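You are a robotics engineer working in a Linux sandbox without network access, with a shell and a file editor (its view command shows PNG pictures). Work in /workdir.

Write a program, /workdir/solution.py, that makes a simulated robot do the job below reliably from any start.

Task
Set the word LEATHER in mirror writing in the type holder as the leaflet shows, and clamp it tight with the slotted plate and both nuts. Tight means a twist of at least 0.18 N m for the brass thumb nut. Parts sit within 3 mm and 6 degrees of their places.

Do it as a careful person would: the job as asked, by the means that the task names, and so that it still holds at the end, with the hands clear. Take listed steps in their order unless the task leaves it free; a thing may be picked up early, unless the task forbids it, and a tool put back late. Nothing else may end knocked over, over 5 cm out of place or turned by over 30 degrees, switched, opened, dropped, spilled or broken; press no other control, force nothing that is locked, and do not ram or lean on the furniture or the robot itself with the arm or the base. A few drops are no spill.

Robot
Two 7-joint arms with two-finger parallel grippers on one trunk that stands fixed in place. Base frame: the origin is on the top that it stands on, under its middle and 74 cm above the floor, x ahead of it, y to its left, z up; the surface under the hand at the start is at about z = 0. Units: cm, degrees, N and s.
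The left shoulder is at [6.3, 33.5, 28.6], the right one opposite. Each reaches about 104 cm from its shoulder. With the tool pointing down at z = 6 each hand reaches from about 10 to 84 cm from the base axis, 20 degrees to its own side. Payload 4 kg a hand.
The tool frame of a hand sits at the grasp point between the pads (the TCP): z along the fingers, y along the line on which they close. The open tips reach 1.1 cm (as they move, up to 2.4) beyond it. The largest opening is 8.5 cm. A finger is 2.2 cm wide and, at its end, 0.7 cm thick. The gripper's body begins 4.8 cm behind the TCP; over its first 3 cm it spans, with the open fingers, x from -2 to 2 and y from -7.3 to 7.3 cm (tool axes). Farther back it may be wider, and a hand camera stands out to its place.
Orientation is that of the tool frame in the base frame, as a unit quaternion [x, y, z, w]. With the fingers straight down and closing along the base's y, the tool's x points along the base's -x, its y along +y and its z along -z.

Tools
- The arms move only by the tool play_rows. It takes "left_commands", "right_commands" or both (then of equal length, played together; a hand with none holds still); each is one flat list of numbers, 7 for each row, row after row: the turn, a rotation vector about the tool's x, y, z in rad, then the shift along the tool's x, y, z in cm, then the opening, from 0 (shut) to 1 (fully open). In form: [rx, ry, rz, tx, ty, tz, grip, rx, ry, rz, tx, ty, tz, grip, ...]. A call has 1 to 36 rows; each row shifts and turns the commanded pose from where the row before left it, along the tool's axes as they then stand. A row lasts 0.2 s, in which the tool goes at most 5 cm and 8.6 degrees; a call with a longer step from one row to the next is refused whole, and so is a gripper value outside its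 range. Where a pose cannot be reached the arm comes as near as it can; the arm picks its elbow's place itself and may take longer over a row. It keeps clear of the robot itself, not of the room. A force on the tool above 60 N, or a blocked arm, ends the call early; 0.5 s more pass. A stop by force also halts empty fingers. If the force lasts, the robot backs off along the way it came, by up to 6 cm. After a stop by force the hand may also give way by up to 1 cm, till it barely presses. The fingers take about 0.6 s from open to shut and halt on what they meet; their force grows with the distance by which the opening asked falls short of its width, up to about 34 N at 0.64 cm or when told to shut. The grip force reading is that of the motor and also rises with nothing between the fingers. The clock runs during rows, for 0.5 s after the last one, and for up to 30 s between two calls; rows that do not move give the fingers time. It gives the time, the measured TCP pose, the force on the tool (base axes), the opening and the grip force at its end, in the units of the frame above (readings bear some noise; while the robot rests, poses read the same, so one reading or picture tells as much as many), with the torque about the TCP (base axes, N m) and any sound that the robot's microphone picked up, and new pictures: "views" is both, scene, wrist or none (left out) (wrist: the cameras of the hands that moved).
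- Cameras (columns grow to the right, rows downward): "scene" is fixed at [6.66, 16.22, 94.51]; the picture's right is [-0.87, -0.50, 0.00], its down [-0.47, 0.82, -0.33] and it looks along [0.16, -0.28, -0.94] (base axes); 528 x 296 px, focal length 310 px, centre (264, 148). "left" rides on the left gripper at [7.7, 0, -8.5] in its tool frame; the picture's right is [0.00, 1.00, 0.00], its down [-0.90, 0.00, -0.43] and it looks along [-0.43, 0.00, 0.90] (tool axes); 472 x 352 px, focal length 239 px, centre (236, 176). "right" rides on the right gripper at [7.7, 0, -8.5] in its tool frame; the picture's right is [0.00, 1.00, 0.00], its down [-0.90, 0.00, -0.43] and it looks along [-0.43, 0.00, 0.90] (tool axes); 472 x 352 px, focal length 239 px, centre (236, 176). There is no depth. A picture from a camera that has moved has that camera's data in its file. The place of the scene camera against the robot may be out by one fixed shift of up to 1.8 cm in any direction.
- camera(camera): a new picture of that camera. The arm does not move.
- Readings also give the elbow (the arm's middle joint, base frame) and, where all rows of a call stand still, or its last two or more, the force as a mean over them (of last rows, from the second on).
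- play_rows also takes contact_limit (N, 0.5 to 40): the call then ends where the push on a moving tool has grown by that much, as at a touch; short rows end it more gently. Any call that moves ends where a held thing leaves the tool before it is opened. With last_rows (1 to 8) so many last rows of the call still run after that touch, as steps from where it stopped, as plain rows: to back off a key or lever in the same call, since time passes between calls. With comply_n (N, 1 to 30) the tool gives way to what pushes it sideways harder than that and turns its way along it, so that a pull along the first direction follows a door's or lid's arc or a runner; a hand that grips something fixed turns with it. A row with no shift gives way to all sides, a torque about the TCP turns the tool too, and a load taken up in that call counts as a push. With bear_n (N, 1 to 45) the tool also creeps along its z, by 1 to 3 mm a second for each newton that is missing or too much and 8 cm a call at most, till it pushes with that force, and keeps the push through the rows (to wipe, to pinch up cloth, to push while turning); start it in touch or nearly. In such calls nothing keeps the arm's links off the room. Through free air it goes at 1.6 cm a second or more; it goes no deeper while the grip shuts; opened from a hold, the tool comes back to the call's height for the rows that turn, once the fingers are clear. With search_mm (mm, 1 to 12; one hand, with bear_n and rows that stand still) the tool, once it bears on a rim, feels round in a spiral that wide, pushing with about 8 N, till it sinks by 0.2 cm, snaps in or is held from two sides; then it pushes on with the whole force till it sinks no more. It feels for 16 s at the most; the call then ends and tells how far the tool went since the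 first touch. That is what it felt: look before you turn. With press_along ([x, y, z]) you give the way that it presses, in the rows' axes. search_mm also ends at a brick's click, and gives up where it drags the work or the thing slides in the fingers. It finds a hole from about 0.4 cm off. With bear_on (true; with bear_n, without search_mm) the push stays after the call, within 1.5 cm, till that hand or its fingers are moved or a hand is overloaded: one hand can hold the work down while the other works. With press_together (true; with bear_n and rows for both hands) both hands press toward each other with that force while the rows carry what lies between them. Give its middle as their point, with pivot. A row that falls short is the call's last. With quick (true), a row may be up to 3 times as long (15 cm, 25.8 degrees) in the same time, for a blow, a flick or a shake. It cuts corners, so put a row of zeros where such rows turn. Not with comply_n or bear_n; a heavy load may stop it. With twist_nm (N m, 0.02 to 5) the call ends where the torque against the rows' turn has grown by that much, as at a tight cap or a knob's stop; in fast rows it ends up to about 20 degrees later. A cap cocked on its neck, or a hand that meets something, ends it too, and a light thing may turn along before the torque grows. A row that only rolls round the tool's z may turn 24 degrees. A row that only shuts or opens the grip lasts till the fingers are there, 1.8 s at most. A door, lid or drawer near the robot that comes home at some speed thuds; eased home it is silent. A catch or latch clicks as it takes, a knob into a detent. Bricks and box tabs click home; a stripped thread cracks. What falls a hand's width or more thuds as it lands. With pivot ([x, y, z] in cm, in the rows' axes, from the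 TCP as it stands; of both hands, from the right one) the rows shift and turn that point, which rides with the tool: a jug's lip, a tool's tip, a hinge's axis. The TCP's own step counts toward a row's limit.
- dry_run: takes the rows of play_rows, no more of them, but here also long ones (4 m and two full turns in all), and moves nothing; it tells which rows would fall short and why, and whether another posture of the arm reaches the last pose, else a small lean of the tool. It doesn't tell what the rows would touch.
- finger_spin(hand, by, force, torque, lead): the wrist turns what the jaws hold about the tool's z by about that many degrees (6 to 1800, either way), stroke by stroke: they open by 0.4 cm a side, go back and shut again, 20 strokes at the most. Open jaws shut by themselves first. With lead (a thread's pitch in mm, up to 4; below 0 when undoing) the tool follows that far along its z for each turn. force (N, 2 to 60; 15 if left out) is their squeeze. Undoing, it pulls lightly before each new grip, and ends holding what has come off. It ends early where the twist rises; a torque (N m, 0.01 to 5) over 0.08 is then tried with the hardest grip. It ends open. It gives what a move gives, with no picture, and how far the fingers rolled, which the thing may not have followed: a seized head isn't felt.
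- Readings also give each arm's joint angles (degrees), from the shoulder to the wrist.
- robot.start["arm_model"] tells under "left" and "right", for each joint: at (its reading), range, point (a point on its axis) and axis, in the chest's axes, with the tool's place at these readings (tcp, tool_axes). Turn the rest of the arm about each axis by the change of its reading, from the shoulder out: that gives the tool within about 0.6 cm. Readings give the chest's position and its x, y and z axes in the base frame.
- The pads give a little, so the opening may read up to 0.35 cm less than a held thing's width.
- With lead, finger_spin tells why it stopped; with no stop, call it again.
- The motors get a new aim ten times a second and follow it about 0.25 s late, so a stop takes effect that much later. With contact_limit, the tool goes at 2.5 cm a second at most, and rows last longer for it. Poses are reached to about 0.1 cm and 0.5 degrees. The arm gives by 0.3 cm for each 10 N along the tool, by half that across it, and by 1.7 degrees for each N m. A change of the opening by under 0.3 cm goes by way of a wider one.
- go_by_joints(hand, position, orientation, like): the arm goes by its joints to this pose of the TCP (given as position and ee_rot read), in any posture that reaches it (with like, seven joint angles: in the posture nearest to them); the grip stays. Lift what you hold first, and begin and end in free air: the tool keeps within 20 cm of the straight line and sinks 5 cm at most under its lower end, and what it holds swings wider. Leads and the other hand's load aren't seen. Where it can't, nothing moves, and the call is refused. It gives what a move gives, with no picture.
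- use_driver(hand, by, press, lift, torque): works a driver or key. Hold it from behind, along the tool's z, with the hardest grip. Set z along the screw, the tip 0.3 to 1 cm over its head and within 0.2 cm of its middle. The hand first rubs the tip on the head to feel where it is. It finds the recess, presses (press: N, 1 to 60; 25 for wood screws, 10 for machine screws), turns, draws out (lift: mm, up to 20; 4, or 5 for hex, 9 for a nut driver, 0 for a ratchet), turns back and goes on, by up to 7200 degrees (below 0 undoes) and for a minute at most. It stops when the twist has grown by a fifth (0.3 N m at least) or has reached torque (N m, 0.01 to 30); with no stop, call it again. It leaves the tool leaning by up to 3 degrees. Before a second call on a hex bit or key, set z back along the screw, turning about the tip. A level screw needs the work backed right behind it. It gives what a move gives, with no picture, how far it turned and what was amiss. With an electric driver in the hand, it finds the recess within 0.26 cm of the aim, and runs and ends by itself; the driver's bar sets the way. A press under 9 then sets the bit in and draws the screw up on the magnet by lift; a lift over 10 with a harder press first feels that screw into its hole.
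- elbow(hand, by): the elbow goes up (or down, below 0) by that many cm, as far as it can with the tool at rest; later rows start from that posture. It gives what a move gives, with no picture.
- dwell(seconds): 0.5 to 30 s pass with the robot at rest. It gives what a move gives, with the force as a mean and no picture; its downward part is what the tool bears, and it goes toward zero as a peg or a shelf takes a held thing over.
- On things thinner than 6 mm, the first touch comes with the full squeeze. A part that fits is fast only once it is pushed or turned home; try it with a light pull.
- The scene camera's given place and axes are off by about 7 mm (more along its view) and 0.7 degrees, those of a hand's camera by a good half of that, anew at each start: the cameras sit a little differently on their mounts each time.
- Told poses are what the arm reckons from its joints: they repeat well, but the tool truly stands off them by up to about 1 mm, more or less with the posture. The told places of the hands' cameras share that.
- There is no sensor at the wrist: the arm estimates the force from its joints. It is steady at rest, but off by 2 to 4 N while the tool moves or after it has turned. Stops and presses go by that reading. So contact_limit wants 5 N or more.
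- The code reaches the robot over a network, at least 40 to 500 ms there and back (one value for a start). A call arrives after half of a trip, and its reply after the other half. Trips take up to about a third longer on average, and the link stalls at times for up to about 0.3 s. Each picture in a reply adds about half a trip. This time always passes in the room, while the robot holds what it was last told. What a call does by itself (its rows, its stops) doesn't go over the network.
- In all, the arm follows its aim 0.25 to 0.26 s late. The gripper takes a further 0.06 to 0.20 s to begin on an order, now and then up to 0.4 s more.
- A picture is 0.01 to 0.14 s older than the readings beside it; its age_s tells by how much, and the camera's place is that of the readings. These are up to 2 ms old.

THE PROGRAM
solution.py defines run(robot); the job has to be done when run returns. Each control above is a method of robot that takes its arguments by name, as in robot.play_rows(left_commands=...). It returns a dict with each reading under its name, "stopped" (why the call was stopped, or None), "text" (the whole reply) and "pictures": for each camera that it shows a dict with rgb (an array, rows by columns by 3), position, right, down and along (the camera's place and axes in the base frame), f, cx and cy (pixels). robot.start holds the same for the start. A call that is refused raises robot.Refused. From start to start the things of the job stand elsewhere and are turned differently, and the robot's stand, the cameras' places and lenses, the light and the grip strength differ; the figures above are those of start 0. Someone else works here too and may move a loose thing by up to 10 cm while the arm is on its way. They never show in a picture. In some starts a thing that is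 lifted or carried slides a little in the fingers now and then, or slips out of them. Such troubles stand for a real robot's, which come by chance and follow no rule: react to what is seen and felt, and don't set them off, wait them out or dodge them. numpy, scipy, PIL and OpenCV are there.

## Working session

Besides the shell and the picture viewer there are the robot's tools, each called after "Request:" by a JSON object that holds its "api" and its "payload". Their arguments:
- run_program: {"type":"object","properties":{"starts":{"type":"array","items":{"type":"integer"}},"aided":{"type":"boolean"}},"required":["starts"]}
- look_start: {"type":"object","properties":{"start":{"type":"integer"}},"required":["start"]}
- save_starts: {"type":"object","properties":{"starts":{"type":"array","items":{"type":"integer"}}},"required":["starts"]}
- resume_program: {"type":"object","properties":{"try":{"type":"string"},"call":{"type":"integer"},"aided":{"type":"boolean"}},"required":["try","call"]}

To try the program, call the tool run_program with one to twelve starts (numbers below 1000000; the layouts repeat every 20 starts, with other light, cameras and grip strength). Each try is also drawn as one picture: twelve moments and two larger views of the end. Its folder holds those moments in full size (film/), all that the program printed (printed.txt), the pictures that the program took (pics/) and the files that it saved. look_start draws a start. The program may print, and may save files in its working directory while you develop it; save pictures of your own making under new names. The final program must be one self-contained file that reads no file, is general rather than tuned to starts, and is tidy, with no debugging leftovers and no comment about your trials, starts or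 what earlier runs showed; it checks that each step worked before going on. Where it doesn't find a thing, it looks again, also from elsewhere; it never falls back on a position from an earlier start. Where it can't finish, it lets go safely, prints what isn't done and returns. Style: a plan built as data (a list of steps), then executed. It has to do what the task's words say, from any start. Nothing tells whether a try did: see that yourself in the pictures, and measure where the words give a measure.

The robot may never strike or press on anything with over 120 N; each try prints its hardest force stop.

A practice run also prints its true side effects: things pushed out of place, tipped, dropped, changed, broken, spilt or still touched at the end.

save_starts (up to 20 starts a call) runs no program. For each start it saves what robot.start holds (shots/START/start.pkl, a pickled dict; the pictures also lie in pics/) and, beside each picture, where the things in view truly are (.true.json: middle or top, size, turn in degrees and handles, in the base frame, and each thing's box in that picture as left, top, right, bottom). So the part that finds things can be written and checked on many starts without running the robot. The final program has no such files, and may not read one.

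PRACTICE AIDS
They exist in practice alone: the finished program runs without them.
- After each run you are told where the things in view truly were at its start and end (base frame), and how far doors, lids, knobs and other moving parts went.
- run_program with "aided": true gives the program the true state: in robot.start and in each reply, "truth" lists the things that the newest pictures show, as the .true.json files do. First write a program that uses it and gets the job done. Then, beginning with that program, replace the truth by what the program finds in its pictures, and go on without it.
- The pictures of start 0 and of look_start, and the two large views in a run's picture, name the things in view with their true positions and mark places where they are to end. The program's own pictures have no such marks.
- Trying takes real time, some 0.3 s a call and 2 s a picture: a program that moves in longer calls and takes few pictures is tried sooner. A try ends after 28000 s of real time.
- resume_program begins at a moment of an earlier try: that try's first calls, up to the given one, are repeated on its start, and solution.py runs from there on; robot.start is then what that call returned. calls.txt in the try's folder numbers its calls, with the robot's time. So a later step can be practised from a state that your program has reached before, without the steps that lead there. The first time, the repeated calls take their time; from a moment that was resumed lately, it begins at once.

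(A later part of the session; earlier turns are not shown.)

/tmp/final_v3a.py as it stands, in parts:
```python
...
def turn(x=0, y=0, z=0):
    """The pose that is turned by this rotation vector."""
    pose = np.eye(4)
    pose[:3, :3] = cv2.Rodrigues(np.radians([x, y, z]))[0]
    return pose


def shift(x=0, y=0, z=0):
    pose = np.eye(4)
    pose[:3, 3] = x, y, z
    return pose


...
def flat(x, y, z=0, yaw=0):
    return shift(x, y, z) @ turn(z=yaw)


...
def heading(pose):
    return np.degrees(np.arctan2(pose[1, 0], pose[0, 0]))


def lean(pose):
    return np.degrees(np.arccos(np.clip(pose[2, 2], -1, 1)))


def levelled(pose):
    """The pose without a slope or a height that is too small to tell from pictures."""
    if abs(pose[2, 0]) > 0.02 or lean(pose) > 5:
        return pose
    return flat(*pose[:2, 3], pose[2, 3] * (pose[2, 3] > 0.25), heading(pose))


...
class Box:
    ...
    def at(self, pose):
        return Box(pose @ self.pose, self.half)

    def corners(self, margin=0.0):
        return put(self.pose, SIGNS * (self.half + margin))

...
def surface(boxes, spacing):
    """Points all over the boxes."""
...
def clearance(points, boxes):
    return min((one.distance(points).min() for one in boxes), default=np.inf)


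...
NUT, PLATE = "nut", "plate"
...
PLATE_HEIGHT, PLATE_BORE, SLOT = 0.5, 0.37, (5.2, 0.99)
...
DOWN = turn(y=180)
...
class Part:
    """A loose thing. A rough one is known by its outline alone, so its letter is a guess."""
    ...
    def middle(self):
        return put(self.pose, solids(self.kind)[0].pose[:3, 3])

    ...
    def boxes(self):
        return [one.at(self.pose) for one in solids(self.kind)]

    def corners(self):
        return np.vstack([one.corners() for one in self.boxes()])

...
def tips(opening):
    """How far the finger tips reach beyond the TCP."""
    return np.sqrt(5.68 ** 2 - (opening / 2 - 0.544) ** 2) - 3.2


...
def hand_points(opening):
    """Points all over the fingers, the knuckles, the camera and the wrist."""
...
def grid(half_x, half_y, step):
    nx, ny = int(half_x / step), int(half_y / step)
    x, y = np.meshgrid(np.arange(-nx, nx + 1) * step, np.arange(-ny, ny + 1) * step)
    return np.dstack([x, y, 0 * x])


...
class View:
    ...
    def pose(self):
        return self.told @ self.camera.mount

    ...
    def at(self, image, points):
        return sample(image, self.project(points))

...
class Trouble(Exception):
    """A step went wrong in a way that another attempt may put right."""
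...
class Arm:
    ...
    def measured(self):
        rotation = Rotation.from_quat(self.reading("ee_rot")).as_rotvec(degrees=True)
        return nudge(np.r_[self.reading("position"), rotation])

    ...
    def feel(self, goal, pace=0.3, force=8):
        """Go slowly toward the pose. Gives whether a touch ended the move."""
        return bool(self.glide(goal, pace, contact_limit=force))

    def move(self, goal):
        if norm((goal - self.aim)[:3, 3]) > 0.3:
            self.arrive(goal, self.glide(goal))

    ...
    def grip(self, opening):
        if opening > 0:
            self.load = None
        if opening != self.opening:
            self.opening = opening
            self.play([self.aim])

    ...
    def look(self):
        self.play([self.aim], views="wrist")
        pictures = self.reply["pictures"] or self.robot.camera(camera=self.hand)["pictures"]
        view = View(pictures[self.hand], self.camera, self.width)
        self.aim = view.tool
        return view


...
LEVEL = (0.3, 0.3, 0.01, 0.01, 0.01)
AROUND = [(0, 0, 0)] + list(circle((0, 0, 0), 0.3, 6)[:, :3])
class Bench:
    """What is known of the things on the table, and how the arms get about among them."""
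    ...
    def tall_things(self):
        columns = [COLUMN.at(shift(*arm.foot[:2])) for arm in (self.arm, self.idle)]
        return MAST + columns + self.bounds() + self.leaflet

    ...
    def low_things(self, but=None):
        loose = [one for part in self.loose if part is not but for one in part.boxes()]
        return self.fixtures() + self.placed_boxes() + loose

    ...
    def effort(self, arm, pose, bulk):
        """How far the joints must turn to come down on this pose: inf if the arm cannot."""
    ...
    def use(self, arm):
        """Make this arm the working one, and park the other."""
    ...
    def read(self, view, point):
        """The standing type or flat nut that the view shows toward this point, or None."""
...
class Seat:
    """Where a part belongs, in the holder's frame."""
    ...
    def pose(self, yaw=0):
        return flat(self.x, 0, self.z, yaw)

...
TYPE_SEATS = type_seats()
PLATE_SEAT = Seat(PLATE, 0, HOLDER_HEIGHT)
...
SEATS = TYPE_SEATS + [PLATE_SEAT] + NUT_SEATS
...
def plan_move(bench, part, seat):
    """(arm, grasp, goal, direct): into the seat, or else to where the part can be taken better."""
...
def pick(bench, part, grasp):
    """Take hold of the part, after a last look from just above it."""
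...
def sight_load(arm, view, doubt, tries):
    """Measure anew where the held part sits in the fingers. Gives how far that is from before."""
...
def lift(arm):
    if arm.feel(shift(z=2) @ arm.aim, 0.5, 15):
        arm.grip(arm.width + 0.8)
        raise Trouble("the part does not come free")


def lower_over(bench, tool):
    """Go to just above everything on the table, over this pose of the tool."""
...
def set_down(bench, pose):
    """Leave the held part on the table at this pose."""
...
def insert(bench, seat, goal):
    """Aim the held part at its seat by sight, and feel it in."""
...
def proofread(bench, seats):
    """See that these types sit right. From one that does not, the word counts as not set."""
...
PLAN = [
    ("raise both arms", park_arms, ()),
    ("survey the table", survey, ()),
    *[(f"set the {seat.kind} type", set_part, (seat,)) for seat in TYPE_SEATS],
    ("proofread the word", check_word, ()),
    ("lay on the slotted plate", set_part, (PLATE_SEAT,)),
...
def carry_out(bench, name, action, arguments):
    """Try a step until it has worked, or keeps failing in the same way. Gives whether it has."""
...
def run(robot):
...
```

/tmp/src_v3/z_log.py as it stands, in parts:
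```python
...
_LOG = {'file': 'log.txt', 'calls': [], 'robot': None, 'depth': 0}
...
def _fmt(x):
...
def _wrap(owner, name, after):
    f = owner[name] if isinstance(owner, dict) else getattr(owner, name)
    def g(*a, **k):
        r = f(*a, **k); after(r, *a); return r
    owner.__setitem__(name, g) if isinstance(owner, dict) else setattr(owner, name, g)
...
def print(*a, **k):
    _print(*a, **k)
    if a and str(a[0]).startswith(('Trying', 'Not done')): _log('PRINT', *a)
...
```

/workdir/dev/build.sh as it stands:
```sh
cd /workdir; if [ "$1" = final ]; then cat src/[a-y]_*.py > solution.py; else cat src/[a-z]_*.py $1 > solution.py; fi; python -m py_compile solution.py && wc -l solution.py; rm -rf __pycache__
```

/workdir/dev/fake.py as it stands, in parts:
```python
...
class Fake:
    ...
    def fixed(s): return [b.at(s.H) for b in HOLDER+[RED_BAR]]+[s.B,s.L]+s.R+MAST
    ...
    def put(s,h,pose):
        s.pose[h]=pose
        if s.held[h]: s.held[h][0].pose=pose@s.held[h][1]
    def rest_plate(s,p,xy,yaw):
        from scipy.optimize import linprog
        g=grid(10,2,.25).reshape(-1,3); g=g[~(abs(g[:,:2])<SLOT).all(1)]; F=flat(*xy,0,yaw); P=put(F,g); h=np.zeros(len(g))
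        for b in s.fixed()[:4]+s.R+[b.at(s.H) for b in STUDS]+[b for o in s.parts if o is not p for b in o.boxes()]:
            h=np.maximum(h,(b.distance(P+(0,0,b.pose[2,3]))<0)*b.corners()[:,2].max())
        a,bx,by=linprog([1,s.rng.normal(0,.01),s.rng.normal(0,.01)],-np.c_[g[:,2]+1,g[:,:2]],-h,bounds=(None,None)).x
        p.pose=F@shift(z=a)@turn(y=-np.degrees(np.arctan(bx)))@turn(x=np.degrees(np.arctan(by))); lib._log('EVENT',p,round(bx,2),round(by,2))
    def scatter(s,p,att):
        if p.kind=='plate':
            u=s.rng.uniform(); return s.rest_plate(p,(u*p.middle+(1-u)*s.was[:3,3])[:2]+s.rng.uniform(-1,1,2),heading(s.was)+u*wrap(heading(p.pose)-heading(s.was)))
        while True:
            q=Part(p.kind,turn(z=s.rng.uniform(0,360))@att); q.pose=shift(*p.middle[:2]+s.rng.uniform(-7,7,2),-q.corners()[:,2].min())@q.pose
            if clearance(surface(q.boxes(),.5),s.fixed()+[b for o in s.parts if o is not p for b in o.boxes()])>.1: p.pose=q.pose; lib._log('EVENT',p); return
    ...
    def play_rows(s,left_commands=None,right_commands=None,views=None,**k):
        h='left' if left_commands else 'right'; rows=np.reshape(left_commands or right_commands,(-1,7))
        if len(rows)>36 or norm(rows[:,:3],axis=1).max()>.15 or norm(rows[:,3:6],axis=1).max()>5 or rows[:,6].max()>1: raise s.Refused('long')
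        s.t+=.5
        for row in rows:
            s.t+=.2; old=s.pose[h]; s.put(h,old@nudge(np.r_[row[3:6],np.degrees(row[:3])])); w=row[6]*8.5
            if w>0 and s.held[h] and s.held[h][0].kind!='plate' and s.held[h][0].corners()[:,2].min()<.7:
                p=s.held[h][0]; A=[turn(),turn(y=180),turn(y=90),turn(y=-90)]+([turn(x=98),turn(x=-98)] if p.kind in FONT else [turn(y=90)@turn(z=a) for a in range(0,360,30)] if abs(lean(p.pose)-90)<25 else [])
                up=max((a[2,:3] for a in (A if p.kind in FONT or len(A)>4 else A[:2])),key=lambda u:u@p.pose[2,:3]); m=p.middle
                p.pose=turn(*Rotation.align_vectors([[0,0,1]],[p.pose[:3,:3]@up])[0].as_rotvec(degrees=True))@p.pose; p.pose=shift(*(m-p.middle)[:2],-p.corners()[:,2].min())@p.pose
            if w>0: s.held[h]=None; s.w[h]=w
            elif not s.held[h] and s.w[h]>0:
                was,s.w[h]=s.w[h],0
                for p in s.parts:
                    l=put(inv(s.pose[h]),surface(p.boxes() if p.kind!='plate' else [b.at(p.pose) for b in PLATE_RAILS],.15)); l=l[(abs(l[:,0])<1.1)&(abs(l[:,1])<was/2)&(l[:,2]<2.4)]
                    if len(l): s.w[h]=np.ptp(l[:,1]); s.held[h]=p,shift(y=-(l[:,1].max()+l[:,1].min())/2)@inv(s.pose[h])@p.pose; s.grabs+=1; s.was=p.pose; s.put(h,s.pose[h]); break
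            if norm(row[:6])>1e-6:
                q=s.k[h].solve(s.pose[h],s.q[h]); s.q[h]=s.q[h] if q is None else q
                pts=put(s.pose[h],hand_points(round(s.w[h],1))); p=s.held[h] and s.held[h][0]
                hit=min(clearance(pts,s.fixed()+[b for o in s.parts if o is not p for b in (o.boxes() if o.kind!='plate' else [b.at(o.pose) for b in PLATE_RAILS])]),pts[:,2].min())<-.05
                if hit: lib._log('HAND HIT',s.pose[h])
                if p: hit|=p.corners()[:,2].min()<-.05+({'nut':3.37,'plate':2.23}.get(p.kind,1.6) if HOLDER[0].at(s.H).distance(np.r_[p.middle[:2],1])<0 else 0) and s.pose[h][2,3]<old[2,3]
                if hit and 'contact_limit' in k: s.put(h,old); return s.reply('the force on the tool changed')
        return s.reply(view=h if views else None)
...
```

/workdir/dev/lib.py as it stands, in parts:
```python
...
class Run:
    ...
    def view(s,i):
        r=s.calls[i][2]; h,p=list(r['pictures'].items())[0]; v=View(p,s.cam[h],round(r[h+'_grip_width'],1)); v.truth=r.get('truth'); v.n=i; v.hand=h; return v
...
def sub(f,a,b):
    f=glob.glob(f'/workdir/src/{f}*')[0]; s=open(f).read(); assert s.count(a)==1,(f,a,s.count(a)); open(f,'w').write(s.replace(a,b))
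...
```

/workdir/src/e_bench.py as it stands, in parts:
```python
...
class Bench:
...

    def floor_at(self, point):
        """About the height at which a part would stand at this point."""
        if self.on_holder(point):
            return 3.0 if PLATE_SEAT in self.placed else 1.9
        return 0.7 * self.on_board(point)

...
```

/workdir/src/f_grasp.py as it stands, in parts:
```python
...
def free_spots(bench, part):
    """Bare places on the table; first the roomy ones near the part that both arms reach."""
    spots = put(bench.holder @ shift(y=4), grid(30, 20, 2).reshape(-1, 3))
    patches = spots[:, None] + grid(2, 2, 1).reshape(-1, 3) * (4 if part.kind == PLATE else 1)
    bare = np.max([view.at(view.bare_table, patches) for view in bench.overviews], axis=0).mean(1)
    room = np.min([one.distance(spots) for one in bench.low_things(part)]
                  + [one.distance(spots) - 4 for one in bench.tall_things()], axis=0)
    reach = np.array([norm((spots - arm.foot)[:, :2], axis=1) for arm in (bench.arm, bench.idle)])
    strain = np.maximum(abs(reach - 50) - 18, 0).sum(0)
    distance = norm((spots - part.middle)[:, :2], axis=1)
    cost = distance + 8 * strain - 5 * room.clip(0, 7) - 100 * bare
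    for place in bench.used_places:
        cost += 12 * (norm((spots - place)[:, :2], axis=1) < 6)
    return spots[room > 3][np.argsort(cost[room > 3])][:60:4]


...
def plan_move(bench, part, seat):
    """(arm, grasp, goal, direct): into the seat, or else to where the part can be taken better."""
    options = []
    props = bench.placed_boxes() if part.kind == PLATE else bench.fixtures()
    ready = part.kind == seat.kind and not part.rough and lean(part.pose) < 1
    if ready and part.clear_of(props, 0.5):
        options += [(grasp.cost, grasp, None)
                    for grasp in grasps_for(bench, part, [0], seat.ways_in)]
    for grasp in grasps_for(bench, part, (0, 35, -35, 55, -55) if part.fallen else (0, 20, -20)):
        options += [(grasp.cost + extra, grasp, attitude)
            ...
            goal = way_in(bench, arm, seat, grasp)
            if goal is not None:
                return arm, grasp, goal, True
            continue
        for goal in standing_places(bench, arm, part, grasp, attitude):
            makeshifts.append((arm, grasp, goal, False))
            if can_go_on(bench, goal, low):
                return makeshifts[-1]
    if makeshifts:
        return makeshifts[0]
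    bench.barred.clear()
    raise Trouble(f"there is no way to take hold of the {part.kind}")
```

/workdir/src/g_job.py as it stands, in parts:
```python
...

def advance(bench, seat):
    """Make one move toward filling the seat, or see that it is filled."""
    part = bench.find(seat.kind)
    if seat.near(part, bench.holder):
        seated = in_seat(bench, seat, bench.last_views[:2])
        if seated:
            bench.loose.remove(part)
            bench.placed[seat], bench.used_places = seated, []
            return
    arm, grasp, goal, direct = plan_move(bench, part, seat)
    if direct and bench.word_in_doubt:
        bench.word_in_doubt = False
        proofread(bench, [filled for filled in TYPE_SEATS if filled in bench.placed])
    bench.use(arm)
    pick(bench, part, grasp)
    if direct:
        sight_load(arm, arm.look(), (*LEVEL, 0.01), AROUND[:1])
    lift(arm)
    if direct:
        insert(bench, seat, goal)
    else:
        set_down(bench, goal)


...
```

View /workdir/dev/a.png

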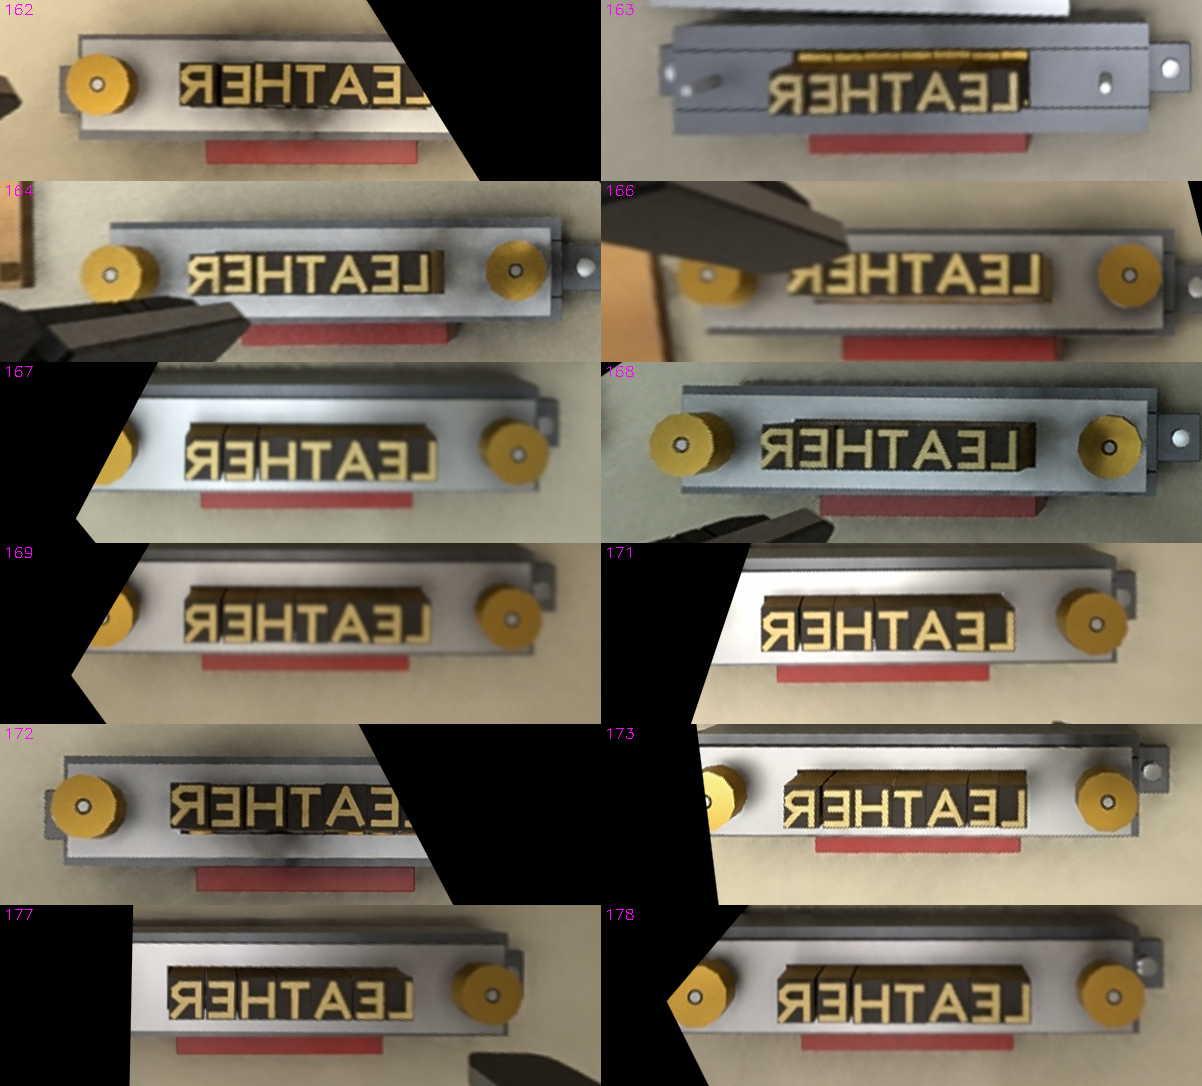

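```bash
cd /workdir/dev; python - <<'EOF'
from lib import *
sub('f_','''    """(arm, grasp, goal, direct): into the seat, or else to where the part can be taken better."""''',
'''    """(arm, grasp, goal, direct): into the seat, or to where the part is better taken; or None."""''')
sub('f_','''    if makeshifts:
        return makeshifts[0]
    bench.barred.clear()
    raise Trouble(f"there is no way to take hold of the {part.kind}")
''','''    return makeshifts[0] if makeshifts else None


def strokes_for(bench, plate):
    """(length, arm, start, end): ways to slide the plate lengthwise by shut fingers in its slot."""
    things = bench.low_things(plate) + bench.tall_things()
    for arm, way, yaw in product((bench.arm, bench.idle), (1, -1), (0, 180)):
        ahead = way * plate.pose[:3, 0] * (1, 1, 0)
        front = put(plate.pose, [(10 * way, y, PLATE_HEIGHT) for y in (-1, 0, 1)])
        length = next((n for n in range(13) if clearance(front + (n + 2) * ahead, things) < 0), 13)
        x, y, z = put(plate.pose, (way * (SLOT[0] - 1.5), 0, PLATE_HEIGHT))
        start = flat(x, y, max(z - 1.2, 0.1) + tips(0), heading(plate.pose) + yaw) @ DOWN
        end = shift(*length * ahead) @ start
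        if all(bench.effort(arm, tool, hand_points(0)) < np.inf for tool in (start, end)):
            yield length, arm, start, end
''')
sub('g_','''    arm, grasp, goal, direct = plan_move(bench, part, seat)
    if direct and bench.word_in_doubt:
        bench.word_in_doubt = False
        proofread(bench, [filled for filled in TYPE_SEATS if filled in bench.placed])
    bench.use(arm)
    pick(bench, part, grasp)
    if direct:
        sight_load(arm, arm.look(), (*LEVEL, 0.01), AROUND[:1])
    lift(arm)
    if direct:
        insert(bench, seat, goal)
    else:
        set_down(bench, goal)
''','''    move = plan_move(bench, part, seat)
    if move:
        transfer(bench, part, seat, *move)
        return
    bench.barred.clear()
    if part.kind != PLATE or not draw_out(bench, part):
        raise Trouble(f"there is no way to take hold of the {part.kind}")
''')
sub('g_','''def advance(bench, seat):''','''def transfer(bench, part, seat, arm, grasp, goal, direct):
    """Move the part as planned."""
    if direct and bench.word_in_doubt:
        bench.word_in_doubt = False
        proofread(bench, [filled for filled in TYPE_SEATS if filled in bench.placed])
    bench.use(arm)
    pick(bench, part, grasp)
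    if direct:
        sight_load(arm, arm.look(), (*LEVEL, 0.01), AROUND[:1])
    lift(arm)
    if direct:
        insert(bench, seat, goal)
    else:
        set_down(bench, goal)


def draw_out(bench, plate):
    """Slide a hemmed-in plate toward the open. Gives whether it went."""
    strokes = list(strokes_for(bench, plate))
    if not strokes:
        return False
    _, arm, start, end = max(strokes, key=itemgetter(0))
    bench.use(arm)
    arm.grip(0)
    lower_over(bench, start)
    arm.feel(start, force=6)
    arm.feel(end @ inv(start) @ arm.aim, 0.5, 12)
    slid = (arm.aim - start)[:2, 3]
    plate.pose, bench.word_in_doubt = shift(*slid) @ plate.pose, True
    arm.move(shift(*-0.02 * slid, 3.5) @ arm.aim)
    if norm(slid) < 1:
        bench.barred.append(start)
    return norm(slid) >= 1


def advance(bench, seat):''')
EOF
cat > hem.py <<'EOF'
"""How often is there no plan for a dropped part?"""
from fake import *
def bench_for(st,upto):
    f=Fake(st); lib._LOG.update(file=f'/tmp/hem{st}.txt',calls=[]); b=Bench(f); lib._LOG['bench']=b
    for step in PLAN[:upto]: lib.carry_out(b,*step)
    return f,b
if __name__=='__main__':
  mode=sys.argv[2]
  for st in eval(sys.argv[1]):
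    if mode=='plate':
        f,b=bench_for(st,10); p=[p for p in f.parts if p.kind=='plate'][0]; was=p.pose; bad=0; N=60
        for i in range(N):
            u=f.rng.uniform(.2,1); d=f.rng.choice([-90,90])
            f.rest_plate(p,(u*f.H+(1-u)*was)[:2,3]+f.rng.uniform(-4.5,4.5,2),heading(was)+u*(d-heading(was))+f.rng.normal(0,5))
            q=Part('plate',levelled(p.pose),0.); b.loose=[o for o in b.loose if o.kind!='plate']+[q]
            if not lib.plan_move(b,q,PLATE_SEAT): bad+=1; print(st,lib._fmt(inv(f.H)@q.pose),[s[0] for s in strokes_for(b,q)])
        print('==',st,bad,'of',N,flush=True)
    else:
        f,b=bench_for(st,6); bad=0; N=40
        for i in range(N):
            kind='nut' if i%4==0 else 'HER'[i%3]; att=[turn(),turn(y=90)][i//4%2] if kind=='nut' else [turn(y=90),turn(x=98),turn(y=-90),turn()][f.rng.integers(4)]
            things=f.fixed()+[x for o in f.parts for x in o.boxes()]
            while True:
                q=Part(kind,turn(z=f.rng.uniform(0,360))@att,0.,lean(att)>1); q.pose=shift(*f.H[:2,3]+f.rng.uniform(-20,20,2),-q.corners()[:,2].min())@q.pose
                if clearance(q.middle,things)<2.2 and 0<clearance(surface(q.boxes(),.5),things)<.3: break
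            b.loose.append(q); t=time.time(); m=lib.plan_move(b,q,[s for s in SEATS if s.kind==kind][-1]); b.loose.remove(q)
            if not m or m[1].width_doubt>1: bad+=not m; print(st,kind,lib._fmt(inv(f.H)@q.pose),'blunt' if m else 'NONE',round(time.time()-t,1))
        print('==',st,bad,'of',N,flush=True)
EOF
(timeout 570 python hem.py "[3,6,17,18]" plate > /tmp/fa.txt 2>&1 &) ; timeout 570 python hem.py "[3,6,17]" brass > /tmp/fb.txt 2>&1; cat /tmp/fa.txt /tmp/fb.txt | cut -c1-150
```

```text
3 <-1.63 -1.00 4.03 y9.2 t43.9> [13, 13, 13, 13, 13, 13]
3 <0.28 1.45 3.58 y-6.9 t50.4> [13, 13, 13, 13, 13, 13, 13, 13]
3 <-1.38 3.58 1.55 y4.2 t29.8> [13, 13, 13, 13, 13, 13, 13, 13]
3 <-10.49 2.63 2.70 y108.3 t36.3> [11, 11, 11, 11, 13, 13]
3 <-5.93 -1.92 2.95 y178.1 t45.9> [13, 13, 13, 13, 13, 13]
== 3 5 of 60
6 <-11.41 -0.32 2.56 y134.9 t36.2> [13, 13, 13, 13]
6 <-0.37 -0.94 3.99 y-176.2 t41.4> [13, 13, 13, 13]
6 <-0.44 3.29 1.58 y179.1 t36.1> [13, 13, 13, 13, 13, 13]
6 <-3.24 -1.78 3.36 y170.0 t44.5> [13, 13, 13, 13]
6 <-0.49 -2.97 2.39 y4.4 t46.3> [13, 13, 13, 13]
6 <1.92 2.40 2.49 y-179.9 t51.3> [13, 13, 13, 13, 13, 13]
6 <-3.26 2.51 2.60 y5.5 t48.9> [13, 13, 13, 13, 13, 13]
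6 <3.74 -2.81 2.33 y178.7 t48.8> [13, 13, 13, 13]
6 <1.10 -4.66 2.27 y162.7 t42.3> [13, 13, 13, 13]
6 <-3.87 -2.25 3.35 y151.1 t41.1> [13, 13, 13, 13, 13, 13]
== 6 10 of 60
17 <1.78 -3.90 1.54 y172.2 t24.8> [13, 13, 13, 13]
17 <-9.44 -1.47 2.97 y87.8 t32.8> [13, 13, 13, 13]
17 <-1.62 1.54 3.44 y5.2 t51.7> [13, 13, 13, 13, 13, 13]
17 <-12.82 -2.34 1.68 y133.4 t20.5> [13, 13, 8]
17 <1.04 -3.45 2.38 y170.6 t45.1> [13, 13, 13, 13]
17 <-7.24 -4.76 1.53 y142.2 t32.3> [2, 2, 4]
17 <-7.95 -0.76 3.26 y139.3 t25.6> [13, 13]
17 <3.66 -0.54 3.98 y-176.3 t33.6> [13, 13, 13, 13]
17 <-12.46 -1.85 1.87 y135.9 t24.7> [13, 13, 8]
17 <-0.80 -5.07 2.59 y149.3 t35.6> [13, 13]
17 <-7.42 -0.52 3.54 y152.6 t28.1> [13, 13]
17 <3.12 2.18 2.82 y2.2 t49.8> [13, 13, 13, 13]
17 <-1.10 -1.25 3.86 y7.6 t45.2> [13, 13, 13, 13]
17 <-7.91 -3.32 2.00 y140.6 t40.9> [13, 13, 6]
17 <0.22 -1.48 3.54 y5.9 t44.8> [13, 13, 13, 13]
17 <3.12 -0.78 3.90 y-177.2 t36.9> [13, 13, 13, 13]
17 <-6.59 3.27 1.82 y14.3 t22.3> [13, 13, 13, 13, 13, 13]
== 17 17 of 60
Trying to set the R type: the left arm has no clear way
18 <-1.65 -1.34 3.89 y11.5 t44.4> [13, 13, 13, 13]
18 <-12.79 -1.79 1.65 y144.5 t33.4> [13, 13, 10]
18 <-12.88 1.41 1.73 y110.0 t33.8> [11, 11, 13, 13]
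18 <-0.84 -2.06 3.11 y-177.0 t46.6> [13, 13, 13, 13]
18 <-9.72 0.33 3.08 y117.5 t32.6> [0, 0, 9]
18 <-1.96 -4.30 1.34 y175.2 t25.1> [13, 13, 13, 13]
18 <1.05 -1.38 4.02 y156.4 t35.6> [13, 13, 13, 13]
18 <-0.89 -2.25 3.10 y169.5 t45.2> [13, 13, 13, 13]
18 <-10.29 -1.05 2.16 y126.2 t43.3> [13, 13, 8]
18 <-4.01 -2.12 3.46 y16.7 t36.0> [13, 13, 10, 13, 13]
18 <-3.91 -1.48 3.56 y167.4 t45.0> [13, 13, 13, 13]
18 <-11.16 1.57 2.73 y144.5 t23.5> [13, 13, 13]
18 <-13.65 -1.00 1.35 y124.7 t26.4> [13, 13, 11]
18 <-10.74 0.71 2.45 y106.9 t43.7> [12, 12, 13, 13]
== 18 14 of 60
== 3 0 of 40
6 nut <-18.86 5.98 0.00 y-27.7> NONE 0.8
6 H <5.67 5.64 0.80 y-53.1 t90.0> blunt 2.1
6 R <-5.63 -19.17 1.27 y59.3 t98.0> NONE 1.0
6 H <-4.35 -19.19 0.80 y177.8 t90.0> NONE 0.8
6 E <8.25 3.45 0.65 y-134.8 t90.0> blunt 2.6
== 6 3 of 40
17 R <-2.47 5.31 0.75 y139.4 t90.0> blunt 1.6
17 R <-3.46 19.60 0.75 y-148.3 t90.0> blunt 1.0
== 17 0 of 40
```

Request:
{"api": "save_starts", "payload": {"starts": [163]}}

```text
shots/163: start.pkl, pics/000_scene.true.json, pics/000_right.true.json, pics/000_left.true.json
```

```bash
cd /workdir/dev; cat > resume.py <<'EOF'
"""resume.py START N_PLACED FIRST_STEP LAST_STEP: dev build that picks the job up midway."""
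import sys,pickle,base64,subprocess
st,n,a,b=map(int,sys.argv[1:5]); S=pickle.load(open(f'/workdir/shots/{st}/start.pkl','rb')); S.pop('truth',None)
for p in S['pictures'].values(): p.pop('rgb')
open('/tmp/hook.py','w').write(f'''
import base64
_S = pickle.loads(base64.b64decode({base64.b64encode(pickle.dumps(S))!r}))
_init = Bench.__init__
def _new(b, robot):
    now, robot.start = robot.start, _S
    _init(b, robot)
    for arm in (b.arm, b.idle): arm.reply = now; arm.aim = arm.measured(); arm.opening = max(arm.width, .5)
    if b.arm.aim[2, 3] > b.idle.aim[2, 3]: b.arm, b.idle = b.idle, b.arm
Bench.__init__ = _new
_wrap(Bench, 'calibrate', lambda r, b, *a: b.placed or b.placed.update({{s: Part(s.kind, s.pose()) for s in SEATS[:{n}]}}))
PLAN[:] = PLAN[1:2] + PLAN[{a}:{b}]
''')
subprocess.run('sh /workdir/dev/build.sh /tmp/hook.py',shell=True)
EOF
sleep 20; python resume.py 163 7 10 11
```

```text
2053 solution.py
```

Request:
{"api": "resume_program", "payload": {"try": "017_start163", "call": 275, "aided": true}}

```text
start 163: the program ran to its end; ended at 890 s after 72 calls; force stops 0; side effects: none; picture: runs/019_start163/film.png
truly, at the start (base frame, cm): letter l type middle [28.3, -13.7, 1.4], turned 95.0 degrees; letter e type middle [23.1, -5.2, 1.4], turned 87.0 degrees; letter a type middle [49.1, -8.6, 1.4], turned -174.0 degrees; letter t type middle [37.1, 18.2, 1.4], turned -108.0 degrees; letter h type middle [48.9, 15.3, 1.4], turned -5.0 degrees; letter e type middle [33.7, 13.5, 1.4], turned -3.0 degrees; letter r type middle [18.0, 4.4, 1.4], turned 15.0 degrees; slotted plate middle [37.2, 25.8, 1.7], turned -16.0 degrees; brass thumb nut middle [30.6, -19.1, 0.6], turned -123.0 degrees; brass thumb nut middle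 [15.1, -7.3, 0.6], turned 121.0 degrees; letter v type middle [38.8, 0.1, 2.0], turned -90.0 degrees; letter m type middle [44.2, 6.7, 2.0], turned -90.0 degrees; leaflet middle [61.8, 2.1, 13.3], turned -90.0 degrees; plate rest middle [37.2, 25.8, 0.7], turned -106.0 degrees; type board middle [41.5, 4.5, 0.5], turned -90.0 degrees; white stiffener frame middle [34.0, 43.7, 1.5], turned 0.0 degrees
truly, at the end (base frame, cm): letter l type middle [30.0, 0.0, 3.0], turned -90.0 degrees; letter e type middle [30.0, 1.2, 3.0], turned -90.0 degrees; letter a type middle [30.0, 2.7, 3.0], turned -90.0 degrees; letter t type middle [30.0, 4.3, 3.0], turned -90.0 degrees; letter h type middle [30.0, 5.8, 3.0], turned -90.0 degrees; letter e type middle [30.0, 7.2, 3.0], turned -90.0 degrees; letter r type middle [30.0, 8.7, 3.0], turned -91.0 degrees; slotted plate middle [34.8, 7.6, 0.3], turned -92.0 degrees; brass thumb nut middle [30.6, -19.1, 0.6], turned -123.0 degrees; brass thumb nut middle [15.1, -7.3, 0.6], turned 121.0 degrees
Trying to survey the table: the type holder is not to be seen
Trying to survey the table: the type holder is not to be seen
Trying to survey the table: the type holder is not to be seen
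Trying to survey the table: the type holder is not to be seen
Trying to survey the table: the type holder is not to be seen
Not done: survey the table; lay on the slotted plate
```

```bash
cd /workdir/dev; python - <<'EOF'
s=open('resume.py').read()
s=s.replace("PLAN[:] =","find_holder = lambda view: flat({sys.argv[5]}, 0, -90)\nPLAN[:] =")
open('resume.py','w').write(s)
EOF
python resume.py 163 7 10 11 30,4.5
```

```text
2054 solution.py
```

Request:
{"api": "resume_program", "payload": {"try": "017_start163", "call": 275, "aided": true}}

```text
start 163: the program ran to its end; ended at 800 s after 70 calls; force stops 0; side effects: none; picture: runs/020_start163/film.png
truly, at the start (base frame, cm): letter l type middle [28.3, -13.7, 1.4], turned 95.0 degrees; letter e type middle [23.1, -5.2, 1.4], turned 87.0 degrees; letter a type middle [49.1, -8.6, 1.4], turned -174.0 degrees; letter t type middle [37.1, 18.2, 1.4], turned -108.0 degrees; letter h type middle [48.9, 15.3, 1.4], turned -5.0 degrees; letter e type middle [33.7, 13.5, 1.4], turned -3.0 degrees; letter r type middle [18.0, 4.4, 1.4], turned 15.0 degrees; slotted plate middle [37.2, 25.8, 1.7], turned -16.0 degrees; brass thumb nut middle [30.6, -19.1, 0.6], turned -123.0 degrees; brass thumb nut middle [15.1, -7.3, 0.6], turned 121.0 degrees; letter v type middle [38.8, 0.1, 2.0], turned -90.0 degrees; letter m type middle [44.2, 6.7, 2.0], turned -90.0 degrees; leaflet middle [61.8, 2.1, 13.3], turned -90.0 degrees; plate rest middle [37.2, 25.8, 0.7], turned -106.0 degrees; type board middle [41.5, 4.5, 0.5], turned -90.0 degrees; white stiffener frame middle [34.0, 43.7, 1.5], turned 0.0 degrees
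truly, at the end (base frame, cm): letter l type middle [30.0, 0.0, 3.0], turned -90.0 degrees; letter e type middle [30.0, 1.2, 3.0], turned -90.0 degrees; letter a type middle [30.0, 2.7, 3.0], turned -90.0 degrees; letter t type middle [30.0, 4.3, 3.0], turned -90.0 degrees; letter h type middle [30.0, 5.8, 3.0], turned -90.0 degrees; letter e type middle [30.0, 7.2, 3.0], turned -90.0 degrees; letter r type middle [30.0, 8.7, 3.0], turned -91.0 degrees; slotted plate middle [30.0, 4.5, 2.6], turned 90.0 degrees; brass thumb nut middle [30.6, -19.1, 0.6], turned -123.0 degrees; brass thumb nut middle [15.1, -7.3, 0.6], turned 121.0 degrees
LEATHER is set and clamped.
```

```bash
cd /workdir; grep -v "holder \[\|settled\|in_seat  Seat([A-Z]" runs/020_start163/log.txt | cut -c1-230
```

```text
  0 STEP survey the table t 608.40
  9 find_leaflet [V2 V4 V6 V8] -> [Box<60.89 2.03 12.84 y-89.3 t60.6>[20.64 15.5   1.65]] (0.3s)
 14    truth h typ[30.0, 5.8, 3.0]-90.0/0 e typ[30.0, 7.2, 3.0]-90.0/0
 18    truth e typ[30.0, 1.2, 3.0]-90.0/0 a typ[30.0, 2.7, 3.0]-90.0/0 t typ[30.0, 4.3, 3.0]-90.0/0
 19 calibrated left <30.01 4.52 0.00 y-90.0> [-0.1, -0.2, -0.2] [0.5, -0.2, 0.2]
 19 find_board V14 [30.0, 4.5, 0.0] -> Box<41.84 4.41 0.49 y89.2>[11.2  5.   0.5] (0.3s)
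 19 stock [?<15.34 -6.98 0.00 y0.0> ?<30.74 -18.73 0.00 y0.0> plate<34.81 7.67 -0.04 y88.5> V<39.01 0.09 0.60 y-90.5> M<44.62 6.70 0.46 y-92.0> ?<43.26 0.52 0.70 y0.0>]
 19 STEP lay on the slotted plate t 671.00
 20     truth t typ[30.0, 4.3, 3.0]-90.0/0 h typ[30.0, 5.8, 3.0]-90.0/0
 22     truth type [41.9, 4.4, 0.5]-91.0/0
 27  find_sloping_plate [V20 V22 V24 V26] [34.8, 7.7, 0.2]  -> plate<34.80 7.68 0.00 y88.4> (3.0s)
 27 examine  plate<34.81 7.67 -0.04 y88.5> -> plate<34.80 7.68 0.00 y88.4> (3.1s)
 27 plan_move  plate<34.80 7.68 0.00 y88.4> Seat(plate 0.00) -> None (0.5s)
 43  find_sloping_plate [V36 V38 V40 V42] [35.2, 20.7, 0.2]  -> plate<35.07 20.24 0.00 y88.6> (2.8s)
 43 examine  plate<35.16 20.68 0.00 y88.4> -> plate<35.07 20.24 0.00 y88.6> (2.9s)
 43 plan_move  plate<35.07 20.24 0.00 y88.6> Seat(plate 0.00) -> [left Grasp(<0.00 0.00 2.34 y0.0v> w4.0 o5.6 c1.07) <0.00 0.00 2.23 y0.0> True] (0.1s)
 47 > pick  plate<35.07 20.24 0.00 y88.6> Grasp(<0.00 0.00 2.34 y0.0v> w4.0 o5.6 c1.07)
 50     truth slott[35.1, 20.2, 0.3]-91.0/0
 53    truth slott[35.0, 20.2, 0.3]-91.0/0
 54 load V53 plate<0.07 0.02 2.34 y0.0v> at <35.07 20.34 0.05 y88.6 t0.1> moved 0.07
 55 > insert  Seat(plate 0.00) <0.00 0.00 2.23 y0.0>
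 57     truth a typ[30.0, 2.7, 3.0]-90.0/0 t typ[30.0, 4.3, 3.0]-90.0/0 h typ[30.0, 5.8, 3.0]-90.0/0 slott[30.0, 4.6, 5.8]90.0/0
 58  load V57 plate<0.00 0.02 2.44 y-0.0 t0.4v> at <30.05 4.62 5.40 y-89.9 t0.6> moved 0.12
 60  play_rows {'contact_limit': 6} [30.0, 4.6, 4.7] [0.3, 0.5, -1.4] 4.00 [stopped in row 19 (left hand): the force on the tool changed by as muc]
 69 examine  plate<30.03 4.54 2.23 y-90.0> -> plate<30.00 4.55 2.25 y-89.9> (0.1s)
 69 in_seat  Seat(plate 0.00) [V66 V68] -> plate<-0.04 0.01 2.25 y0.1> (0.0s)
 69 STEP take the hands clear t 795.90
 70 END t 799.70 cpu 10.64
```

View /workdir/runs/020_start163/film.png

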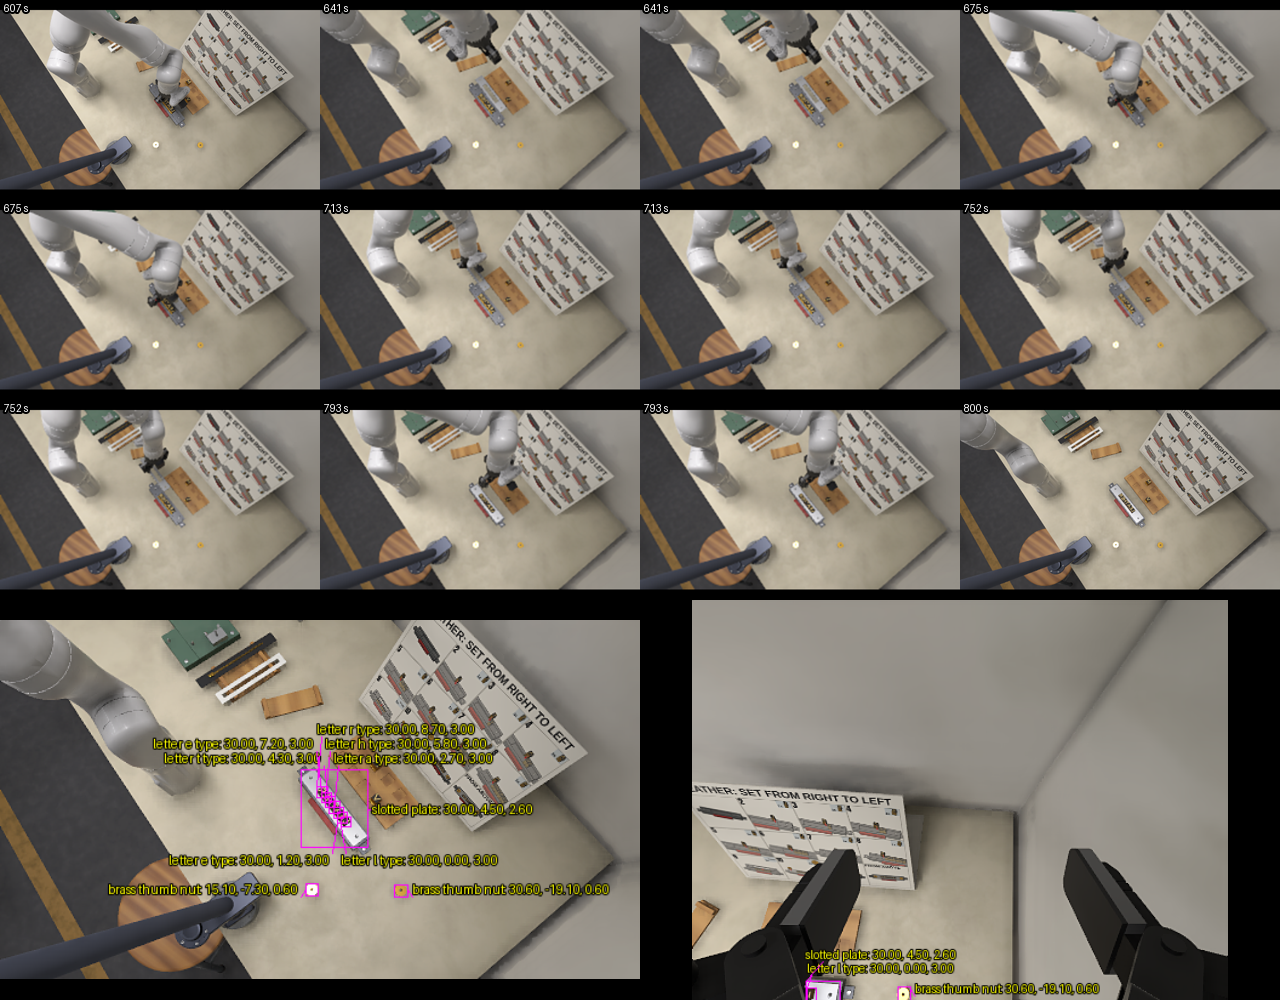

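```bash
cd /workdir/dev; python - <<'EOF'
from lib import *
sub('e_','''    def floor_at(self, point):''','''    def bareness(self, spots, size):
        """The share of bare table round each spot, as far as the overviews show it."""
        patches = spots[:, None] * (1, 1, 0) + grid(size, size, size / 2).reshape(-1, 3)
        shown = [view.at(view.bare_table, patches) for view in self.overviews]
        return np.max(shown, axis=0).mean(1)

    def floor_at(self, point):''')
sub('f_','''    patches = spots[:, None] + grid(2, 2, 1).reshape(-1, 3) * (4 if part.kind == PLATE else 1)
    bare = np.max([view.at(view.bare_table, patches) for view in bench.overviews], axis=0).mean(1)
''','''    bare = bench.bareness(spots, 8 if part.kind == PLATE else 2)
''')
sub('f_','''    """(length, arm, start, end): ways to slide the plate lengthwise by shut fingers in its slot."""
''','''    """(worth, arm, start, end): ways to slide the plate lengthwise by shut fingers in its slot.

    A stroke stops short of other things, and is worth the bare table that it crosses.
    """
''')
sub('f_','''        front = put(plate.pose, [(10 * way, y, PLATE_HEIGHT) for y in (-1, 0, 1)])
''','''        front = put(plate.pose, [(10 * way, y, PLATE_HEIGHT / 2) for y in (0, -1.4, 1.4)])
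''')
sub('f_','''            yield length, arm, start, end
''','''            track = np.linspace(front[0], front[0] + length * ahead, 12)
            yield length * (0.2 + bench.bareness(track, 2).mean()), arm, start, end
''')
s=open('fake.py').read()
s=s.replace("""            if norm(row[:6])>1e-6:
""","""            if s.w[h]==0 and not s.held[h] and abs(row[5])<.01 and norm(row[3:5])>.01:
                for p in s.parts:
                    l=put(inv(p.pose),put(old,(0,0,tips(0))))
                    if p.kind=='plate' and (abs(l)<(5,1.6,1.2)).all(): p.pose=s.pose[h]@inv(old)@p.pose; s.dragged=p
            elif getattr(s,'dragged',None): p,s.dragged=s.dragged,None; s.rest_plate(p,p.middle[:2],heading(p.pose))
            if norm(row[:6])>1e-6 and not getattr(s,'dragged',None):
""").replace("s.rng.uniform(-1,1,2),heading","s.rng.uniform(-4,4,2),heading")
open('fake.py','w').write(s)
EOF
python resume.py 163 7 10 11 30,4.5
(timeout 570 python fake.py "range(0,10)" "[('drop','plate')]" > /tmp/fa.txt 2>&1 &) ; timeout 570 python fake.py "range(10,20)" "[('drop','plate')]" > /tmp/fb.txt 2>&1; sleep 3; cat /tmp/fa.txt /tmp/fb.txt | uniq -c | cut -c1-150 | grep -v "slipped out\|is set and"; grep -c "Seat(plate 0.00) -> None" /tmp/fake{0..19}.txt | tr '\n' ' '
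```

```text
2063 solution.py
      1 Traceback (most recent call last):
      1   File "/workdir/src/d_arm.py", line 131, in glide
      1     return self.play([self.aim @ nudge(way * share) for share in shares], **options)
      1            ~~~~~~~~~^^^^^^^^^^^^^^^^^^^^^^^^^^^^^^^^^^^^^^^^^^^^^^^^^^^^^^^^^^^^^^^^
      1   File "/workdir/src/d_arm.py", line 118, in play
      1     stopped = self.call("play_rows", **commands, **options)
      1   File "/workdir/src/d_arm.py", line 101, in call
      1     self.reply = getattr(self.robot, name)(**arguments)
      1                  ~~~~~~~~~~~~~~~~~~~~~~~~~^^^^^^^^^^^^^
      1   File "/workdir/src/z_log.py", line 58, in call
      1     if len(_LOG['calls']) > _LOG.get('limit', 1000): raise SystemError('call limit')
      1                                                      ^^^^^^^^^^^^^^^^^^^^^^^^^^^^^^^
      1 SystemError: call limit
      1 == 0
      4 Trying to lay on the slotted plate: the plate is still not in its place
      1 sim 1614 real 197 calls 1001 pics 269 grabs 8 hits 49
      1 == 1
      5 Trying to lay on the slotted plate: there is no way to take hold of the plate
      1 Not done: lay on the slotted plate; start the right nut; start the left nut; tighten the left nut; tighten the right nut; try the left nut aga
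      1 sim 670 real 61 calls 415 pics 108 grabs 9 hits 13
      1 == 2
      1 sim 1098 real 39 calls 480 pics 124 grabs 14 hits 1
      1 == 3
      1 sim 998 real 37 calls 451 pics 118 grabs 13 hits 1
      1 == 4
      1 sim 1038 real 40 calls 456 pics 120 grabs 13 hits 2
      1 == 5
      1 sim 991 real 34 calls 422 pics 113 grabs 11 hits 1
      1 == 6
      1 sim 1115 real 45 calls 483 pics 125 grabs 13 hits 2
      1 == 7
      2 Trying to lay on the slotted plate: the fingers did not close on the plate
      1 Trying to lay on the slotted plate: the R does not sit right
      1 sim 1239 real 56 calls 570 pics 151 grabs 17 hits 2
      1 == 8
      1 sim 1067 real 36 calls 462 pics 119 grabs 13 hits 1
      1 == 10
      1 sim 1040 real 37 calls 433 pics 117 grabs 11 hits 1
      1 == 11
      1 Trying to lay on the slotted plate: the fingers did not close on the plate
      1 Trying to lay on the slotted plate: the R does not sit right
      1 sim 1153 real 51 calls 541 pics 144 grabs 16 hits 2
      1 == 12
      1 Trying to set the H type: the fingers did not close on the H
      1 sim 1193 real 45 calls 539 pics 131 grabs 17 hits 1
      1 == 13
      1 sim 1042 real 40 calls 444 pics 118 grabs 12 hits 2
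      1 == 14
      1 sim 1018 real 41 calls 440 pics 116 grabs 12 hits 1
      1 Traceback (most recent call last):
      1   File "/workdir/src/e_bench.py", line 107, in hop
      1     arm.swing(end, last)
      1     ~~~~~~~~~^^^^^^^^^^^
      1   File "/workdir/src/d_arm.py", line 145, in swing
      1     stopped = self.call("go_by_joints", hand=self.hand, position=goal[:3, 3].tolist(),
      1                         orientation=Rotation.from_matrix(goal[:3, :3]).as_quat().tolist(),
      1                         like=joints.tolist())
      1   File "/workdir/src/d_arm.py", line 101, in call
      1     self.reply = getattr(self.robot, name)(**arguments)
      1                  ~~~~~~~~~~~~~~~~~~~~~~~~~^^^^^^^^^^^^^
      1   File "/workdir/src/z_log.py", line 58, in call
      1     if len(_LOG['calls']) > _LOG.get('limit', 1000): raise SystemError('call limit')
      1                                                      ^^^^^^^^^^^^^^^^^^^^^^^^^^^^^^^
      1 SystemError: call limit
      1 == 15
      3 Trying to lay on the slotted plate: the plate is still not in its place
      1 sim 1852 real 272 calls 1001 pics 309 grabs 8 hits 38
      1 == 16
      1 sim 1072 real 37 calls 451 pics 118 grabs 12 hits 2
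      1 == 17
      1 sim 1168 real 39 calls 499 pics 128 grabs 14 hits 2
/tmp/fake0.txt:49 /tmp/fake1.txt:8 /tmp/fake2.txt:0 /tmp/fake3.txt:0 /tmp/fake4.txt:0 /tmp/fake5.txt:0 /tmp/fake6.txt:1 /tmp/fake7.txt:0 /tmp/fake8.txt:0 /tmp/fake9.txt:0 /tmp/fake10.txt:0 /tmp/fake11.txt:0 /tmp/fake12.txt:0 /tmp/fake13.txt:0 /tmp/fake14.txt:0 /tmp/fake15.txt:38 /tmp/fake16.txt:0 /tmp/fake17.txt:0 /tmp/fake18.txt:0 /tmp/fake19.txt:0 
```

Request:
{"api": "resume_program", "payload": {"try": "017_start163", "call": 275, "aided": true}}

```text
start 163: the program ran to its end; ended at 850 s after 93 calls; force stops 0; side effects: none; picture: runs/021_start163/film.png
truly, at the start (base frame, cm): letter l type middle [28.3, -13.7, 1.4], turned 95.0 degrees; letter e type middle [23.1, -5.2, 1.4], turned 87.0 degrees; letter a type middle [49.1, -8.6, 1.4], turned -174.0 degrees; letter t type middle [37.1, 18.2, 1.4], turned -108.0 degrees; letter h type middle [48.9, 15.3, 1.4], turned -5.0 degrees; letter e type middle [33.7, 13.5, 1.4], turned -3.0 degrees; letter r type middle [18.0, 4.4, 1.4], turned 15.0 degrees; slotted plate middle [37.2, 25.8, 1.7], turned -16.0 degrees; brass thumb nut middle [30.6, -19.1, 0.6], turned -123.0 degrees; brass thumb nut middle [15.1, -7.3, 0.6], turned 121.0 degrees; letter v type middle [38.8, 0.1, 2.0], turned -90.0 degrees; letter m type middle [44.2, 6.7, 2.0], turned -90.0 degrees; leaflet middle [61.8, 2.1, 13.3], turned -90.0 degrees; plate rest middle [37.2, 25.8, 0.7], turned -106.0 degrees; type board middle [41.5, 4.5, 0.5], turned -90.0 degrees; white stiffener frame middle [34.0, 43.7, 1.5], turned 0.0 degrees
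truly, at the end (base frame, cm): letter l type middle [30.0, 0.0, 3.0], turned -90.0 degrees; letter e type middle [30.0, 1.2, 3.0], turned -90.0 degrees; letter a type middle [30.0, 2.7, 3.0], turned -90.0 degrees; letter t type middle [30.0, 4.3, 3.0], turned -90.0 degrees; letter h type middle [30.0, 5.8, 3.0], turned -90.0 degrees; letter e type middle [30.0, 7.2, 3.0], turned -90.0 degrees; letter r type middle [30.0, 8.7, 3.0], turned -91.0 degrees; slotted plate middle [30.0, 4.5, 2.6], turned 90.0 degrees; brass thumb nut middle [30.6, -19.1, 0.6], turned -123.0 degrees; brass thumb nut middle [15.1, -7.3, 0.6], turned 121.0 degrees
LEATHER is set and clamped.
```

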